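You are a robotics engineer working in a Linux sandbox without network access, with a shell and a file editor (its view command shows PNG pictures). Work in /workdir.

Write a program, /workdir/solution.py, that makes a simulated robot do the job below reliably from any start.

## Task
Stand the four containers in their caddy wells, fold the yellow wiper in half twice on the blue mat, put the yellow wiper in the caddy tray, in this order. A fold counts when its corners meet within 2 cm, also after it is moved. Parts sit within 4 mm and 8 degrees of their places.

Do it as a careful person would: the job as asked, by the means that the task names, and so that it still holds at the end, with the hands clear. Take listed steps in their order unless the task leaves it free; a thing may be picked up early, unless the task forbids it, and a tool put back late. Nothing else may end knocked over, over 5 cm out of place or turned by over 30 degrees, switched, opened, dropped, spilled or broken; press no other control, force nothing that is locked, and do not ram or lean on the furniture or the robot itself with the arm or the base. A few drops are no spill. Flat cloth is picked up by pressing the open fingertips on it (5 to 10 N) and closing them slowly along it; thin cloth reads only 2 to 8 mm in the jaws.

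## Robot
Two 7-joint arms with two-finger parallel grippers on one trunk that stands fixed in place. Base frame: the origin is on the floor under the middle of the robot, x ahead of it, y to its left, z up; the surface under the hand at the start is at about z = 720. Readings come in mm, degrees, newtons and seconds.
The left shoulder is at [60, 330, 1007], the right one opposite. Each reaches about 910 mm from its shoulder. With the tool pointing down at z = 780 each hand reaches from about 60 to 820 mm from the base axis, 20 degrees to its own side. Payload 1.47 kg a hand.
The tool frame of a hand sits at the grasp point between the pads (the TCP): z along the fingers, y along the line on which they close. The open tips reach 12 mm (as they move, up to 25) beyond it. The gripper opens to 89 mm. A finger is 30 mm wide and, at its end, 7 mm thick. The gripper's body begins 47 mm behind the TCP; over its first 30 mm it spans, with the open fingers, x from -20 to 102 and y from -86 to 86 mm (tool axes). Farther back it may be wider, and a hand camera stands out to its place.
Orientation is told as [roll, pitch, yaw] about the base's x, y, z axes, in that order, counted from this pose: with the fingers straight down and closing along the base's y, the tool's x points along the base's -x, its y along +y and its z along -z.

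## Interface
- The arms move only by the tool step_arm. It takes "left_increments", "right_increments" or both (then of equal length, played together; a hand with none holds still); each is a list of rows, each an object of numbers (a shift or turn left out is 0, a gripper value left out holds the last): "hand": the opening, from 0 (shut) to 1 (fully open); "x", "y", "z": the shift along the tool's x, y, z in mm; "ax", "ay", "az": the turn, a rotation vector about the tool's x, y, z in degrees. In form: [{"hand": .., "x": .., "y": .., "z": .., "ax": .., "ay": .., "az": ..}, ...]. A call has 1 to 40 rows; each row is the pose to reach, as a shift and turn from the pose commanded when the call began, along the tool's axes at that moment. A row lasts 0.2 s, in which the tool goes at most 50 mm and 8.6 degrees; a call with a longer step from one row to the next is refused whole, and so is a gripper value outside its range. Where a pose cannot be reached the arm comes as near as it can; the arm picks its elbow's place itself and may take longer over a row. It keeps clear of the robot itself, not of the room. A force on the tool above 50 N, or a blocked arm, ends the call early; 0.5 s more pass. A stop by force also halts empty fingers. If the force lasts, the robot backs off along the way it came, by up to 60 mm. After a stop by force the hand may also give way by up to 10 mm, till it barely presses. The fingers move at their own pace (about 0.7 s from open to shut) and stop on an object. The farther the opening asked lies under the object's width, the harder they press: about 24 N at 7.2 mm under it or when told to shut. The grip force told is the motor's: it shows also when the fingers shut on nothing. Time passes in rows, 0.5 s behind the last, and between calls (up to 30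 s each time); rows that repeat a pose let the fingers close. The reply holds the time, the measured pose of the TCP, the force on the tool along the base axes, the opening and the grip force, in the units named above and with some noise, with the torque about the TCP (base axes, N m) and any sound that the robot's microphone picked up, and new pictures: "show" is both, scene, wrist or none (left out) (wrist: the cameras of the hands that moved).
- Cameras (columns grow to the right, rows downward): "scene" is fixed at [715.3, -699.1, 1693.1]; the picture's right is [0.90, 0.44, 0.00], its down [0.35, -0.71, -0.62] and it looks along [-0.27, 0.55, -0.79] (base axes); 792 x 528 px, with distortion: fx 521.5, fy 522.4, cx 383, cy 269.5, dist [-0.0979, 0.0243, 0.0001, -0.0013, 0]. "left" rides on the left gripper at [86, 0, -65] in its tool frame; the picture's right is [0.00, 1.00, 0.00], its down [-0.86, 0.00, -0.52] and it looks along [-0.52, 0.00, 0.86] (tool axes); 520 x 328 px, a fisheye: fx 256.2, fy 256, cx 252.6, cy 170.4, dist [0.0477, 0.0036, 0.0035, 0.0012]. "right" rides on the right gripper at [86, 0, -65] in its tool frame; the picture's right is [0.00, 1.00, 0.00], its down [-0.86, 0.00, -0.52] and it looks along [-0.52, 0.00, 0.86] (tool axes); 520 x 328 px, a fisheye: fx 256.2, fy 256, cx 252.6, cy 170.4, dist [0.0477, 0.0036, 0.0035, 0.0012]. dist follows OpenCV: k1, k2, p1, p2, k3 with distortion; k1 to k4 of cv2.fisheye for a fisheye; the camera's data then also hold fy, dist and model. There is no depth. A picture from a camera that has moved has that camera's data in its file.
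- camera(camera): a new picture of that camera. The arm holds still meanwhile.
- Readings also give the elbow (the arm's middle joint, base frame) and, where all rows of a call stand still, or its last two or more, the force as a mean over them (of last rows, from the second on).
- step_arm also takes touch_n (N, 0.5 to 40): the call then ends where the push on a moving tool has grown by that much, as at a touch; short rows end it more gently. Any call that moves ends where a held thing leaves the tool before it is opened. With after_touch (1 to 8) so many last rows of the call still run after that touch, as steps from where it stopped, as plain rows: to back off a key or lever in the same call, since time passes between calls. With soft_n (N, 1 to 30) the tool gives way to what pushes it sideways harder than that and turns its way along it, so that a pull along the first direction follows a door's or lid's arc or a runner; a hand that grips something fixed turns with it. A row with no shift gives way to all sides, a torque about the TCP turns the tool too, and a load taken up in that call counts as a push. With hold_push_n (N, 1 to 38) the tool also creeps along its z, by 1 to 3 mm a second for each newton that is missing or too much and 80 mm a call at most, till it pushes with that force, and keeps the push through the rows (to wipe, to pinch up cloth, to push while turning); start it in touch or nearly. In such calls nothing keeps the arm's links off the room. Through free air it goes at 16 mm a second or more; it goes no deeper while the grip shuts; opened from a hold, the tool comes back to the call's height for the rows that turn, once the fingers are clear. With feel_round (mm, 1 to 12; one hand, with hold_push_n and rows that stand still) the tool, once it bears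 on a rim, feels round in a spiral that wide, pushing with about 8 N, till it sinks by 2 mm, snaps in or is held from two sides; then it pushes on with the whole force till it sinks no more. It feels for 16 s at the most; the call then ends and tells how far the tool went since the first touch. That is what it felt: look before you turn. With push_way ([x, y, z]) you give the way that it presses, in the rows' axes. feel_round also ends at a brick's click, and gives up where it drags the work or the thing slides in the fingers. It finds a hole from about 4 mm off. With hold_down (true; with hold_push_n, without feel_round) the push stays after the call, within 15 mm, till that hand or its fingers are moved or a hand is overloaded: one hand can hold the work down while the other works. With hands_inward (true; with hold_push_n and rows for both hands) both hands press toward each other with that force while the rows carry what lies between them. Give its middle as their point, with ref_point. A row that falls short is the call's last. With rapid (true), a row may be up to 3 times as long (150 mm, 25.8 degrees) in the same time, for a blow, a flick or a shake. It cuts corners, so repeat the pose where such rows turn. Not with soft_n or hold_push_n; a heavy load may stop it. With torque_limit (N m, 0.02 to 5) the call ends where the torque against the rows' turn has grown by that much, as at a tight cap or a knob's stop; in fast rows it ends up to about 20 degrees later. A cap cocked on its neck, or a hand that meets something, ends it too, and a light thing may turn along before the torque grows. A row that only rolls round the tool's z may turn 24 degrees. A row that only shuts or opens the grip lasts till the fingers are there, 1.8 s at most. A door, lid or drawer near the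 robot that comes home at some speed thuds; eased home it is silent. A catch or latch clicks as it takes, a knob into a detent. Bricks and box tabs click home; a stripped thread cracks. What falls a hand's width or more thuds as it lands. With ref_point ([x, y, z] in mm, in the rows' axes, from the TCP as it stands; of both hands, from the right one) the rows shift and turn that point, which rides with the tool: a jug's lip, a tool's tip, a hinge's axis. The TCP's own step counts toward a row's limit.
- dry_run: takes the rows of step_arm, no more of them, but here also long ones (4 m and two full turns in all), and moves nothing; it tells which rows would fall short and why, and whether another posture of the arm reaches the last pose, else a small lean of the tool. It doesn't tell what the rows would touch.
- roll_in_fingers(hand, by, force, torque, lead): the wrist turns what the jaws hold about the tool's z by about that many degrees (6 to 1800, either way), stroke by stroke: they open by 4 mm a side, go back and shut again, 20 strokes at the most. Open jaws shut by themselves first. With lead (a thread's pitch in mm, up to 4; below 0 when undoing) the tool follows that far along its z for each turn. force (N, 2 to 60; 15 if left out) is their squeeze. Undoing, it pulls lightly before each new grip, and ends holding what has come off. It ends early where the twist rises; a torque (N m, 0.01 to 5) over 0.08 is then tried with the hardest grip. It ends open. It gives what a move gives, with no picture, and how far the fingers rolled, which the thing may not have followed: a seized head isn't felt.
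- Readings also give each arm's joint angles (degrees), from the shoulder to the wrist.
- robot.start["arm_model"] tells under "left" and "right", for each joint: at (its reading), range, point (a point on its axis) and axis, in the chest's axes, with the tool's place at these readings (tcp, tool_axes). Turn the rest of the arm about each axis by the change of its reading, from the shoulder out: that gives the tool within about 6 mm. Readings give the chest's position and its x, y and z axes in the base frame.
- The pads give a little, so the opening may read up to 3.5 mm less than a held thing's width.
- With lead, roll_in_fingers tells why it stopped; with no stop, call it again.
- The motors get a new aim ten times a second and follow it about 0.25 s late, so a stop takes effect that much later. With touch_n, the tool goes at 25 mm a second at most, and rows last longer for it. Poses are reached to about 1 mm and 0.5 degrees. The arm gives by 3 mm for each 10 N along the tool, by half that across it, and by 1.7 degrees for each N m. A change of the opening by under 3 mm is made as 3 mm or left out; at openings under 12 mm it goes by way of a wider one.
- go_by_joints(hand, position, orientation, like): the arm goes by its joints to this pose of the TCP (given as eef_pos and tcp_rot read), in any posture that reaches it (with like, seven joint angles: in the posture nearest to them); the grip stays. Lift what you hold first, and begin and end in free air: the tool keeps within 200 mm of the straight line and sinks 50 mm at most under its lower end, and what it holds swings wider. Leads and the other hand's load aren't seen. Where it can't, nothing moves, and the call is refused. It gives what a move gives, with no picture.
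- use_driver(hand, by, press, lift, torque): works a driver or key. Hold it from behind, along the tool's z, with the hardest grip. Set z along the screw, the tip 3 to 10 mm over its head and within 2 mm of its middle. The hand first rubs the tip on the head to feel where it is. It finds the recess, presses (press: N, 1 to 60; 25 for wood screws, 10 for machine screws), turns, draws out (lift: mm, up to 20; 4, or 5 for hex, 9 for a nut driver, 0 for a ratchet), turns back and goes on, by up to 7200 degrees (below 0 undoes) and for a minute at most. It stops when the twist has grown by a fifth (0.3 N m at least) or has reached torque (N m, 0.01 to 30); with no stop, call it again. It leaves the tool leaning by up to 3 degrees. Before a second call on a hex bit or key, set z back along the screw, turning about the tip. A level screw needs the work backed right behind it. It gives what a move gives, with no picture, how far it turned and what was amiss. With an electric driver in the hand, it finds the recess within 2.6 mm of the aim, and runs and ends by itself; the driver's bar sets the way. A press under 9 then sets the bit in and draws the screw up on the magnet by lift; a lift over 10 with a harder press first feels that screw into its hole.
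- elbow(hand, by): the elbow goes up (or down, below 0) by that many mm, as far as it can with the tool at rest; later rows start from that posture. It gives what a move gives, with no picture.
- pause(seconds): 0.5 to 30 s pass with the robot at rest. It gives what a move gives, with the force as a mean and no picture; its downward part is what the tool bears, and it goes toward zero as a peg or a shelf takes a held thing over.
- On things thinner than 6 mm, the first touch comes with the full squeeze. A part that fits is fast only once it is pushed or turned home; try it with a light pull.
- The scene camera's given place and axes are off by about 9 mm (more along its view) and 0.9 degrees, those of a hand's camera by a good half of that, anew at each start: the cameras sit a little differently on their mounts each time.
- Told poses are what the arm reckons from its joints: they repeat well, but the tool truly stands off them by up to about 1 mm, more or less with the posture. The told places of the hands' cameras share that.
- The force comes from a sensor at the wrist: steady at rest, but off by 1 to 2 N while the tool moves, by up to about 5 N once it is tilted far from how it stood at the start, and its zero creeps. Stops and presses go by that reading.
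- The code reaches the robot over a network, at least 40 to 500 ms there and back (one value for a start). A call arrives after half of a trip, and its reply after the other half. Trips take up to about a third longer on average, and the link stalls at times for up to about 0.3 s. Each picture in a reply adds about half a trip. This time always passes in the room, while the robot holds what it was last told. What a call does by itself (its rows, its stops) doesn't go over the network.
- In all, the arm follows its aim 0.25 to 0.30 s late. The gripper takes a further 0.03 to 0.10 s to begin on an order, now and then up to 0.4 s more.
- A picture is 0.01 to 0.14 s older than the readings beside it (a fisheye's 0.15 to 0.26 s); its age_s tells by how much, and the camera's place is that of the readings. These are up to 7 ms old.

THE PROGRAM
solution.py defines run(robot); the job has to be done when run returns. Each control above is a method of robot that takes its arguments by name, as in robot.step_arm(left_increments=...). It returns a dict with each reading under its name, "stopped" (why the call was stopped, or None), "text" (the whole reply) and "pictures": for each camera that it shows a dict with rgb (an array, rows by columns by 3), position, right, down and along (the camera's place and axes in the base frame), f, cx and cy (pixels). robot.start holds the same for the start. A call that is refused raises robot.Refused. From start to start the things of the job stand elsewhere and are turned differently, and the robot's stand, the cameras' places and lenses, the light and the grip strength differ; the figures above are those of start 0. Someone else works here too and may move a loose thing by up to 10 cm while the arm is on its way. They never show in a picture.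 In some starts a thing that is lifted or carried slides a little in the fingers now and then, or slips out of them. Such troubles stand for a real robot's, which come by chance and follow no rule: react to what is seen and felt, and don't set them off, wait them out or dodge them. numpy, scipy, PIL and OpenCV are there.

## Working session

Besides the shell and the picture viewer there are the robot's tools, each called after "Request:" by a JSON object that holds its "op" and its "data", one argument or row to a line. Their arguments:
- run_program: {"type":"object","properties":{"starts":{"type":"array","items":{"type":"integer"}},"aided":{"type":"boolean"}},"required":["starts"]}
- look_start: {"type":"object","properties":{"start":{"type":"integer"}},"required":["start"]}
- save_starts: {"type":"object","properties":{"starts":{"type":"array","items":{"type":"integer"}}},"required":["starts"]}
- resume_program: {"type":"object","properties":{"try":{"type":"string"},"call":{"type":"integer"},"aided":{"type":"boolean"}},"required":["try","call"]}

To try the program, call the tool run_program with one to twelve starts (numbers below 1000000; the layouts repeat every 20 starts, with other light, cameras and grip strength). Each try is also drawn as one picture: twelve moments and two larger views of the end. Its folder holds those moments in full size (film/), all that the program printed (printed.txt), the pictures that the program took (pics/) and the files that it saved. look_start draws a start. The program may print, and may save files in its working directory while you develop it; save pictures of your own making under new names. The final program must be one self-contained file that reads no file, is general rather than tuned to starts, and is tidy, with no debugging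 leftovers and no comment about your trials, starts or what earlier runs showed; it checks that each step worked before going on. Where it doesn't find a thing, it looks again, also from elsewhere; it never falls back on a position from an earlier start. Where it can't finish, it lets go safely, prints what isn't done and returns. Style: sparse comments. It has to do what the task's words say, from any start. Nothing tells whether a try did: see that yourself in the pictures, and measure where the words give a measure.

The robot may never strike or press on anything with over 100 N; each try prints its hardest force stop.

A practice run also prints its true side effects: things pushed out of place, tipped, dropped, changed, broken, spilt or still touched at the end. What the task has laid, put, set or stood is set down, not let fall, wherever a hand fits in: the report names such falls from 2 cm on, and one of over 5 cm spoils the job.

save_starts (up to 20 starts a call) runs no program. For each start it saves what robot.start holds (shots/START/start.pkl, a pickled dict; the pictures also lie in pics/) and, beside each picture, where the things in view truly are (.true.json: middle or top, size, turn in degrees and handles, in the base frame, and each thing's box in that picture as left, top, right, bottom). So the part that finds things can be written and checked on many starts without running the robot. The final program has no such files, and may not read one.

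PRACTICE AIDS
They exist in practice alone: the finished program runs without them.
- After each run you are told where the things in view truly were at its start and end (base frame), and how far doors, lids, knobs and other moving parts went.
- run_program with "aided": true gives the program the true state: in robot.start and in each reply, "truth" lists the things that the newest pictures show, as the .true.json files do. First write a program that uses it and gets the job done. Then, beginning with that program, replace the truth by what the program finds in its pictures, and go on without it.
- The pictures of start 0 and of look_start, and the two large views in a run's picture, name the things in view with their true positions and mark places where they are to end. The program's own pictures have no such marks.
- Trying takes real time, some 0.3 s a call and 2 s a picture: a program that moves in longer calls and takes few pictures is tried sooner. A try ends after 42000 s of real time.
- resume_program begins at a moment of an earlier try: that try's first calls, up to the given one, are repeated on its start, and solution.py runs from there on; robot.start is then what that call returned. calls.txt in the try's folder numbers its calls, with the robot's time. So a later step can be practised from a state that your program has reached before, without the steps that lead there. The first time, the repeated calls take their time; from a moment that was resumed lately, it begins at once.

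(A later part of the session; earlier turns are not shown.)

Request:
{"op": "run_program", "data": {
  "starts": [52,53,54,55,56,57,58,59,60,61,62,63],
  "aided": true
}}

```text
start 52: the program ran to its end; ended at 833 s after 381 calls; force stops 0; side effects: none; picture: runs/146_start52/film.png
truly, at the start (base frame, mm): rinse bottle middle [627.0, 77.0, 790.0], turned -165.0 degrees; swab canister middle [665.0, 244.0, 773.0], turned -160.0 degrees; duster can middle [514.0, 211.0, 782.0], turned -150.0 degrees; lens fluid vial middle [526.0, 380.0, 764.0], turned -162.0 degrees; yellow wiper middle [501.0, -25.0, 735.0], its own corners [[545.0, 47.0, 721.0], [588.0, -50.0, 729.0], [402.0, -99.0, 722.0], [487.0, 52.0, 722.0]], 29% lying open; blue mat top [580.0, -80.0, 720.0], turned -90.0 degrees; caddy tray top [520.0, -390.0, 724.0], turned -90.0 degrees; wipe-down caddy middle [556.0, -390.0, 737.0], turned -90.0 degrees; laser line leaflet middle [891.0, -100.0, 853.0], turned 90.0 degrees
truly, at the end (base frame, mm): rinse bottle middle [661.0, -308.0, 794.0], turned -171.0 degrees; swab canister middle [660.0, -487.0, 777.0], turned 118.0 degrees; duster can middle [660.0, -426.0, 786.0], turned -85.0 degrees; lens fluid vial middle [560.0, -346.0, 736.0], turned 119.0 degrees; yellow wiper middle [501.0, -25.0, 735.0], its own corners [[545.0, 47.0, 721.0], [588.0, -50.0, 729.0], [402.0, -99.0, 722.0], [487.0, 52.0, 722.0]], 29% lying open; blue mat top [580.0, -80.0, 720.0], turned -90.0 degrees; caddy tray top [520.0, -390.0, 724.0], turned -90.0 degrees; wipe-down caddy middle [556.0, -390.0, 737.0], turned -90.0 degrees
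Not done: the lens fluid vial does not stand in its well; the wiper does not lie folded in the tray.

start 53: the program ran to its end; ended at 1354 s after 667 calls; force stops 0; side effects: wk wiper is still touched; picture: runs/146_start53/film.png
truly, at the start (base frame, mm): rinse bottle middle [541.0, 324.0, 790.0], turned 76.0 degrees; swab canister middle [665.0, 438.0, 773.0], turned 163.0 degrees; duster can middle [573.0, 107.0, 782.0], turned 47.0 degrees; lens fluid vial middle [525.0, 190.0, 764.0], turned 122.0 degrees; yellow wiper middle [642.0, -35.0, 736.0], its own corners [[656.0, 39.0, 721.0], [734.0, -16.0, 743.0], [582.0, -142.0, 721.0], [589.0, 25.0, 721.0]], 29% lying open; blue mat top [630.0, -30.0, 720.0], turned -90.0 degrees; caddy tray top [570.0, -340.0, 724.0], turned -90.0 degrees; wipe-down caddy middle [606.0, -340.0, 737.0], turned -90.0 degrees
truly, at the end (base frame, mm): rinse bottle middle [711.0, -258.0, 794.0], turned 77.0 degrees; swab canister middle [709.0, -435.0, 777.0], turned 163.0 degrees; duster can middle [710.0, -375.0, 786.0], turned 47.0 degrees; lens fluid vial middle [710.0, -321.0, 768.0], turned 122.0 degrees; yellow wiper middle [682.0, -5.0, 737.0], its own corners [[704.0, -109.0, 749.0], [630.0, 95.0, 726.0], [715.0, -123.0, 748.0], [660.0, 122.0, 730.0]], 21% lying open; blue mat top [630.0, -30.0, 720.0], turned -90.0 degrees; caddy tray top [570.0, -340.0, 724.0], turned -90.0 degrees; wipe-down caddy middle [606.0, -340.0, 737.0], turned -90.0 degrees; laser line leaflet middle [941.0, -50.0, 853.0], turned 90.0 degrees
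Taking the wiper anew, since the wiper cannot be taken where it lies.
Taking the wiper anew, since the fingers gathered no cloth.
Taking the wiper anew, since the wiper lies in a bundle.
Taking the wiper anew, since a pleat does not come out.

start 54: the program ran to its end; ended at 690 s after 354 calls; force stops 0; side effects: none; picture: runs/146_start54/film.png
truly, at the start (base frame, mm): rinse bottle middle [330.0, 550.0, 790.0], turned 102.0 degrees; swab canister middle [303.0, 318.0, 773.0], turned -148.0 degrees; duster can middle [529.0, 470.0, 782.0], turned -180.0 degrees; lens fluid vial middle [405.0, 590.0, 764.0], turned -7.0 degrees; yellow wiper middle [399.0, 60.0, 734.0], its own corners [[440.0, 83.0, 721.0], [490.0, 24.0, 740.0], [284.0, 4.0, 721.0], [403.0, 140.0, 721.0]], 29% lying open; blue mat top [430.0, 70.0, 720.0], turned -90.0 degrees; caddy tray top [370.0, -240.0, 724.0], turned -90.0 degrees; laser line leaflet middle [741.0, 50.0, 853.0], turned 90.0 degrees; wipe-down caddy middle [406.0, -240.0, 737.0], turned -90.0 degrees
truly, at the end (base frame, mm): rinse bottle middle [280.0, 210.0, 745.0], turned 91.0 degrees; swab canister middle [510.0, -336.0, 777.0], turned -148.0 degrees; duster can middle [510.0, -277.0, 786.0], turned -121.0 degrees; lens fluid vial middle [510.0, -221.0, 768.0], turned 51.0 degrees; yellow wiper middle [399.0, 60.0, 734.0], its own corners [[440.0, 83.0, 721.0], [490.0, 24.0, 740.0], [284.0, 4.0, 721.0], [403.0, 140.0, 721.0]], 29% lying open; blue mat top [430.0, 70.0, 720.0], turned -90.0 degrees; caddy tray top [370.0, -240.0, 724.0], turned -90.0 degrees; wipe-down caddy middle [406.0, -240.0, 737.0], turned -90.0 degrees
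Not done: the rinse bottle does not stand in its well; the wiper does not lie folded in the tray.

start 55: the program ran to its end; ended at 624 s after 311 calls; force stops 0; side effects: ll leaflet was pushed out of place; picture: runs/146_start55/film.png
truly, at the start (base frame, mm): rinse bottle middle [551.0, 261.0, 790.0], turned 93.0 degrees; swab canister middle [402.0, 114.0, 773.0], turned -44.0 degrees; duster can middle [542.0, 188.0, 782.0], turned -153.0 degrees; lens fluid vial middle [307.0, 248.0, 764.0], turned 148.0 degrees; yellow wiper middle [467.0, -33.0, 734.0], its own corners [[512.0, 5.0, 721.0], [570.0, -52.0, 736.0], [359.0, -89.0, 722.0], [457.0, 53.0, 721.0]], 31% lying open; blue mat top [480.0, -30.0, 720.0], turned -90.0 degrees; caddy tray top [420.0, -340.0, 724.0], turned -90.0 degrees; wipe-down caddy middle [456.0, -340.0, 737.0], turned -90.0 degrees; laser line leaflet middle [791.0, -50.0, 853.0], turned 90.0 degrees
truly, at the end (base frame, mm): rinse bottle middle [560.0, -259.0, 794.0], turned 92.0 degrees; swab canister middle [559.0, -438.0, 777.0], turned -44.0 degrees; duster can middle [888.0, -303.0, 741.0], turned 121.0 degrees; lens fluid vial middle [560.0, -322.0, 768.0], turned 148.0 degrees; yellow wiper middle [467.0, -33.0, 734.0], its own corners [[512.0, 5.0, 721.0], [570.0, -52.0, 736.0], [359.0, -89.0, 722.0], [457.0, 53.0, 721.0]], 31% lying open; blue mat top [480.0, -30.0, 720.0], turned -90.0 degrees; caddy tray top [420.0, -341.0, 724.0], turned -90.0 degrees; wipe-down caddy middle [456.0, -341.0, 737.0], turned -90.0 degrees
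Not done: the duster can does not stand in its well; the wiper does not lie folded in the tray.

start 56: the program ran to its end; ended at 1356 s after 691 calls; force stops 0; side effects: wk wiper is still touched; picture: runs/146_start56/film.png
truly, at the start (base frame, mm): rinse bottle middle [340.0, 244.0, 790.0], turned -40.0 degrees; swab canister middle [326.0, 451.0, 773.0], turned 107.0 degrees; duster can middle [446.0, 393.0, 782.0], turned -52.0 degrees; lens fluid vial middle [314.0, 178.0, 764.0], turned -99.0 degrees; yellow wiper middle [390.0, 19.0, 735.0], its own corners [[428.0, 70.0, 721.0], [482.0, 17.0, 740.0], [315.0, -55.0, 721.0], [341.0, 88.0, 721.0]], 29% lying open; blue mat top [430.0, 20.0, 720.0], turned -90.0 degrees; caddy tray top [370.0, -290.0, 724.0], turned -90.0 degrees; laser line leaflet middle [741.0, 0.0, 853.0], turned 90.0 degrees; wipe-down caddy middle [406.0, -290.0, 737.0], turned -90.0 degrees
truly, at the end (base frame, mm): rinse bottle middle [510.0, -208.0, 794.0], turned -40.0 degrees; swab canister middle [510.0, -387.0, 777.0], turned 106.0 degrees; duster can middle [510.0, -326.0, 786.0], turned -53.0 degrees; lens fluid vial middle [510.0, -270.0, 768.0], turned -100.0 degrees; yellow wiper middle [521.0, 252.0, 725.0], its own corners [[437.0, 106.0, 721.0], [701.0, 232.0, 728.0], [525.0, 357.0, 767.0], [342.0, 318.0, 721.0]], 71% lying open; blue mat top [430.0, 20.0, 720.0], turned -90.0 degrees; caddy tray top [370.0, -290.0, 724.0], turned -90.0 degrees; beam shield middle [870.0, 305.0, 775.0], turned 180.0 degrees; wipe-down caddy middle [406.0, -290.0, 737.0], turned -90.0 degrees; laser tube middle [918.0, 401.0, 745.0], turned -90.0 degrees; beam shield middle [920.0, 305.0, 775.0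], turned 180.0 degrees; laser line leaflet middle [741.0, 0.0, 853.0], turned 90.0 degrees; filter slide middle [970.0, 305.0, 749.0], turned 180.0 degrees
Taking the wiper anew, since a move ended early (stopped in row 12 (left hand): the held thing left the tool; the commanded pose is now the measured one).
Taking the wiper anew, since the wiper lies in a bundle.
Taking the wiper anew, since the wiper slipped out.

start 57: the program ran to its end; ended at 1367 s after 723 calls; force stops 0; side effects: none; picture: runs/146_start57/film.png
truly, at the start (base frame, mm): rinse bottle middle [724.0, 423.0, 790.0], turned -171.0 degrees; swab canister middle [587.0, 311.0, 773.0], turned -24.0 degrees; duster can middle [563.0, 140.0, 782.0], turned -151.0 degrees; lens fluid vial middle [467.0, 288.0, 764.0], turned -84.0 degrees; yellow wiper middle [460.0, -71.0, 735.0], its own corners [[490.0, -8.0, 721.0], [555.0, -80.0, 732.0], [378.0, -155.0, 721.0], [401.0, 9.0, 721.0]], 33% lying open; blue mat top [530.0, -30.0, 720.0], turned -90.0 degrees; caddy tray top [470.0, -340.0, 724.0], turned -90.0 degrees; wipe-down caddy middle [506.0, -340.0, 737.0], turned -90.0 degrees
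truly, at the end (base frame, mm): rinse bottle middle [610.0, -259.0, 794.0], turned 112.0 degrees; swab canister middle [610.0, -436.0, 777.0], turned -24.0 degrees; duster can middle [610.0, -377.0, 786.0], turned -87.0 degrees; lens fluid vial middle [609.0, -320.0, 768.0], turned -19.0 degrees; yellow wiper middle [460.0, -344.0, 731.0], its own corners [[416.0, -260.0, 732.0], [407.0, -261.0, 733.0], [408.0, -257.0, 729.0], [409.0, -256.0, 725.0]], 25% lying open; blue mat top [530.0, -30.0, 720.0], turned -90.0 degrees; caddy tray top [470.0, -340.0, 724.0], turned -90.0 degrees; wipe-down caddy middle [506.0, -340.0, 737.0], turned -90.0 degrees
Taking the wiper anew, since the fingers gathered no cloth.
Done.

start 58: the program ran to its end; ended at 1366 s after 637 calls; force stops 0; side effects: none; picture: runs/146_start58/film.png
truly, at the start (base frame, mm): rinse bottle middle [529.0, 176.0, 790.0], turned 44.0 degrees; swab canister middle [480.0, 388.0, 773.0], turned -3.0 degrees; duster can middle [272.0, 334.0, 782.0], turned -44.0 degrees; lens fluid vial middle [305.0, 150.0, 764.0], turned 95.0 degrees; yellow wiper middle [376.0, -117.0, 736.0], its own corners [[411.0, -73.0, 721.0], [469.0, -144.0, 736.0], [277.0, -194.0, 721.0], [353.0, -42.0, 721.0]], 29% lying open; blue mat top [430.0, -80.0, 720.0], turned -90.0 degrees; caddy tray top [370.0, -390.0, 724.0], turned -90.0 degrees; wipe-down caddy middle [406.0, -390.0, 737.0], turned -90.0 degrees; laser line leaflet middle [741.0, -100.0, 853.0], turned 90.0 degrees
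truly, at the end (base frame, mm): rinse bottle middle [510.0, -309.0, 794.0], turned 44.0 degrees; swab canister middle [510.0, -488.0, 777.0], turned -4.0 degrees; duster can middle [510.0, -428.0, 786.0], turned -44.0 degrees; lens fluid vial middle [510.0, -372.0, 768.0], turned 97.0 degrees; yellow wiper middle [458.0, 48.0, 724.0], its own corners [[310.0, -96.0, 721.0], [586.0, -55.0, 725.0], [556.0, 192.0, 732.0], [333.0, 198.0, 721.0]], 82% lying open; blue mat top [430.0, -80.0, 720.0], turned -90.0 degrees; caddy tray top [370.0, -390.0, 724.0], turned -90.0 degrees; beam shield middle [870.0, 205.0, 775.0], turned 180.0 degrees; laser line leaflet middle [741.0, -100.0, 853.0], turned 90.0 degrees; beam shield middle [920.0, 205.0, 775.0], turned 180.0 degrees; laser tube middle [918.0, 301.0, 745.0], turned -90.0 degrees; filter slide middle [970.0, 205.0, 749.0], turned 180.0 degrees; wipe-down caddy middle [406.0, -390.0, 737.0], turned -90.0 degrees
Trying again, since the first fold is uneven.
Taking the wiper anew, since a move ended early (stopped in row 17 (left hand): the held thing left the tool; the commanded pose is now the measured one).
Taking the wiper anew, since a move ended early (stopped in row 11 (left hand): the held thing left the tool; the commanded pose is now the measured one).
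Taking the wiper anew, since the wiper lies in a bundle.

start 59: the program ran to its end; ended at 1387 s after 688 calls; force stops 0; side effects: wk wiper is still touched; picture: runs/146_start59/film.png
truly, at the start (base frame, mm): rinse bottle middle [611.0, 225.0, 790.0], turned 47.0 degrees; swab canister middle [396.0, 7.0, 773.0], turned -69.0 degrees; duster can middle [412.0, 257.0, 782.0], turned 147.0 degrees; lens fluid vial middle [278.0, 313.0, 764.0], turned -142.0 degrees; yellow wiper middle [387.0, -151.0, 736.0], its own corners [[418.0, -104.0, 721.0], [475.0, -167.0, 734.0], [302.0, -249.0, 721.0], [351.0, -72.0, 721.0]], 30% lying open; blue mat top [430.0, -130.0, 720.0], turned -90.0 degrees; caddy tray top [370.0, -440.0, 724.0], turned -90.0 degrees; wipe-down caddy middle [406.0, -440.0, 737.0], turned -90.0 degrees; laser line leaflet middle [741.0, -150.0, 853.0], turned 90.0 degrees
truly, at the end (base frame, mm): rinse bottle middle [509.0, -359.0, 794.0], turned 45.0 degrees; swab canister middle [510.0, -535.0, 777.0], turned -71.0 degrees; duster can middle [509.0, -476.0, 786.0], turned -147.0 degrees; lens fluid vial middle [509.0, -419.0, 768.0], turned 37.0 degrees; yellow wiper middle [531.0, 22.0, 725.0], its own corners [[493.0, 177.0, 721.0], [632.0, 29.0, 738.0], [517.0, -91.0, 759.0], [345.0, 0.0, 721.0]], 66% lying open; blue mat top [430.0, -130.0, 720.0], turned -90.0 degrees; caddy tray top [369.0, -440.0, 724.0], turned -90.0 degrees; laser line leaflet middle [741.0, -150.0, 853.0], turned 90.0 degrees; wipe-down caddy middle [405.0, -440.0, 737.0], turned -90.0 degrees; beam shield middle [870.0, 155.0, 775.0], turned 180.0 degrees
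Taking the wiper anew, since the wiper lies in a bundle.

start 60: the program ran to its end; ended at 1221 s after 635 calls; force stops 0; side effects: none; picture: runs/146_start60/film.png
truly, at the start (base frame, mm): rinse bottle middle [641.0, 405.0, 790.0], turned -30.0 degrees; swab canister middle [596.0, 254.0, 773.0], turned 19.0 degrees; duster can middle [476.0, 356.0, 782.0], turned 165.0 degrees; lens fluid vial middle [564.0, 187.0, 764.0], turned -22.0 degrees; yellow wiper middle [467.0, 45.0, 735.0], its own corners [[489.0, 86.0, 721.0], [565.0, 67.0, 740.0], [402.0, -49.0, 721.0], [407.0, 104.0, 721.0]], 30% lying open; blue mat top [480.0, 20.0, 720.0], turned -90.0 degrees; caddy tray top [420.0, -290.0, 724.0], turned -90.0 degrees; wipe-down caddy middle [456.0, -290.0, 737.0], turned -90.0 degrees; laser line leaflet middle [791.0, 0.0, 853.0], turned 90.0 degrees
truly, at the end (base frame, mm): rinse bottle middle [560.0, -209.0, 794.0], turned -49.0 degrees; swab canister middle [559.0, -386.0, 777.0], turned 20.0 degrees; duster can middle [560.0, -327.0, 786.0], turned 166.0 degrees; lens fluid vial middle [559.0, -271.0, 768.0], turned -23.0 degrees; yellow wiper middle [424.0, -304.0, 732.0], its own corners [[378.0, -213.0, 726.0], [372.0, -227.0, 731.0], [377.0, -226.0, 737.0], [381.0, -213.0, 725.0]], 23% lying open; blue mat top [480.0, 20.0, 720.0], turned -90.0 degrees; caddy tray top [420.0, -290.0, 724.0], turned -90.0 degrees; wipe-down caddy middle [456.0, -290.0, 737.0], turned -90.0 degrees
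Taking the wiper anew, since the wiper lies in a bundle.
Trying again, since the first fold is uneven.
Taking the wiper anew, since the wiper slipped out.

start 61: the program ran to its end; ended at 1377 s after 650 calls; force stops 0; side effects: none; picture: runs/146_start61/film.png
truly, at the start (base frame, mm): rinse bottle middle [343.0, 126.0, 790.0], turned -60.0 degrees; swab canister middle [566.0, 89.0, 773.0], turned -132.0 degrees; duster can middle [453.0, 232.0, 782.0], turned -147.0 degrees; lens fluid vial middle [318.0, 339.0, 764.0], turned -117.0 degrees; yellow wiper middle [400.0, -111.0, 734.0], its own corners [[453.0, -55.0, 721.0], [497.0, -142.0, 741.0], [294.0, -183.0, 721.0], [370.0, -31.0, 721.0]], 31% lying open; blue mat top [430.0, -80.0, 720.0], turned -90.0 degrees; caddy tray top [370.0, -390.0, 724.0], turned -90.0 degrees; wipe-down caddy middle [406.0, -390.0, 737.0], turned -90.0 degrees; laser line leaflet middle [741.0, -100.0, 853.0], turned 90.0 degrees
truly, at the end (base frame, mm): rinse bottle middle [511.0, -308.0, 794.0], turned -61.0 degrees; swab canister middle [510.0, -487.0, 777.0], turned -132.0 degrees; duster can middle [510.0, -427.0, 786.0], turned 180.0 degrees; lens fluid vial middle [510.0, -370.0, 768.0], turned 76.0 degrees; yellow wiper middle [460.0, 34.0, 724.0], its own corners [[313.0, -104.0, 726.0], [345.0, 185.0, 726.0], [575.0, 161.0, 749.0], [588.0, -62.0, 721.0]], 80% lying open; blue mat top [430.0, -80.0, 720.0], turned -90.0 degrees; caddy tray top [370.0, -390.0, 724.0], turned -90.0 degrees; beam shield middle [870.0, 205.0, 775.0], turned 180.0 degrees; laser line leaflet middle [741.0, -100.0, 853.0], turned 90.0 degrees; beam shield middle [920.0, 205.0, 775.0], turned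 180.0 degrees; laser tube middle [918.0, 301.0, 745.0], turned -90.0 degrees; filter slide middle [970.0, 205.0, 749.0], turned 180.0 degrees; wipe-down caddy middle [406.0, -390.0, 737.0], turned -90.0 degrees
Taking the wiper anew, since the wiper slipped out.
Trying again, since the first fold is uneven.
Taking the wiper anew, since a move ended early (stopped in row 16 (left hand): the held thing left the tool; the commanded pose is now the measured one).
Taking the wiper anew, since the wiper lies in a bundle.

start 62: the program ran to its end; ended at 1363 s after 713 calls; force stops 0; side effects: none; picture: runs/146_start62/film.png
truly, at the start (base frame, mm): rinse bottle middle [534.0, 233.0, 790.0], turned 167.0 degrees; swab canister middle [510.0, 351.0, 773.0], turned 172.0 degrees; duster can middle [476.0, 4.0, 782.0], turned 101.0 degrees; lens fluid vial middle [697.0, 252.0, 764.0], turned -51.0 degrees; yellow wiper middle [505.0, -146.0, 736.0], its own corners [[585.0, -83.0, 721.0], [602.0, -179.0, 734.0], [393.0, -183.0, 721.0], [498.0, -63.0, 721.0]], 31% lying open; blue mat top [530.0, -130.0, 720.0], turned -90.0 degrees; caddy tray top [470.0, -440.0, 724.0], turned -90.0 degrees; wipe-down caddy middle [506.0, -440.0, 737.0], turned -90.0 degrees; laser line leaflet middle [841.0, -150.0, 853.0], turned 90.0 degrees
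truly, at the end (base frame, mm): rinse bottle middle [609.0, -358.0, 794.0], turned 168.0 degrees; swab canister middle [610.0, -536.0, 777.0], turned 172.0 degrees; duster can middle [610.0, -478.0, 786.0], turned 101.0 degrees; lens fluid vial middle [610.0, -420.0, 768.0], turned 128.0 degrees; yellow wiper middle [492.0, 43.0, 726.0], its own corners [[429.0, 116.0, 725.0], [428.0, 116.0, 728.0], [414.0, 105.0, 725.0], [428.0, 115.0, 726.0]], 25% lying open; blue mat top [530.0, -130.0, 720.0], turned -90.0 degrees; caddy tray top [470.0, -440.0, 724.0], turned -90.0 degrees; wipe-down caddy middle [506.0, -440.0, 737.0], turned -90.0 degrees; laser line leaflet middle [841.0, -150.0, 853.0], turned 90.0 degrees
Taking the wiper anew, since the wiper slipped out.
Taking the wiper anew, since a move ended early (stopped in row 11 (right hand): the held thing left the tool; the commanded pose is now the measured one).

start 63: the program ran to its end; ended at 1375 s after 743 calls; force stops 0; side effects: wk wiper is still touched; picture: runs/146_start63/film.png
truly, at the start (base frame, mm): rinse bottle middle [569.0, 283.0, 790.0], turned 109.0 degrees; swab canister middle [333.0, 131.0, 773.0], turned -21.0 degrees; duster can middle [370.0, 259.0, 782.0], turned 65.0 degrees; lens fluid vial middle [484.0, 249.0, 764.0], turned -131.0 degrees; yellow wiper middle [445.0, -79.0, 733.0], its own corners [[469.0, -35.0, 721.0], [539.0, -48.0, 736.0], [379.0, -173.0, 722.0], [384.0, -20.0, 721.0]], 29% lying open; blue mat top [480.0, -80.0, 720.0], turned -90.0 degrees; caddy tray top [420.0, -390.0, 724.0], turned -90.0 degrees; wipe-down caddy middle [456.0, -390.0, 737.0], turned -90.0 degrees; laser line leaflet middle [791.0, -100.0, 853.0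], turned 90.0 degrees
truly, at the end (base frame, mm): rinse bottle middle [560.0, -309.0, 794.0], turned 109.0 degrees; swab canister middle [560.0, -488.0, 777.0], turned -21.0 degrees; duster can middle [559.0, -427.0, 786.0], turned 65.0 degrees; lens fluid vial middle [561.0, -371.0, 768.0], turned -91.0 degrees; yellow wiper middle [590.0, 208.0, 729.0], its own corners [[558.0, 87.0, 721.0], [403.0, 221.0, 726.0], [561.0, 287.0, 752.0], [712.0, 138.0, 721.0]], 57% lying open; blue mat top [480.0, -80.0, 720.0], turned -90.0 degrees; caddy tray top [420.0, -390.0, 724.0], turned -90.0 degrees; beam shield middle [920.0, 205.0, 775.0], turned 180.0 degrees; laser tube middle [968.0, 301.0, 745.0], turned -90.0 degrees; beam shield middle [970.0, 205.0, 775.0], turned 180.0 degrees; wipe-down caddy middle [456.0, -390.0, 737.0], turned -90.0 degrees
Taking the wiper anew, since the wiper slipped out.
Taking the wiper anew, since the fingers gathered no cloth.
Taking the wiper anew, since a move ended early (stopped in row 7 (left hand): the held thing left the tool; the commanded pose is now the measured one).
```

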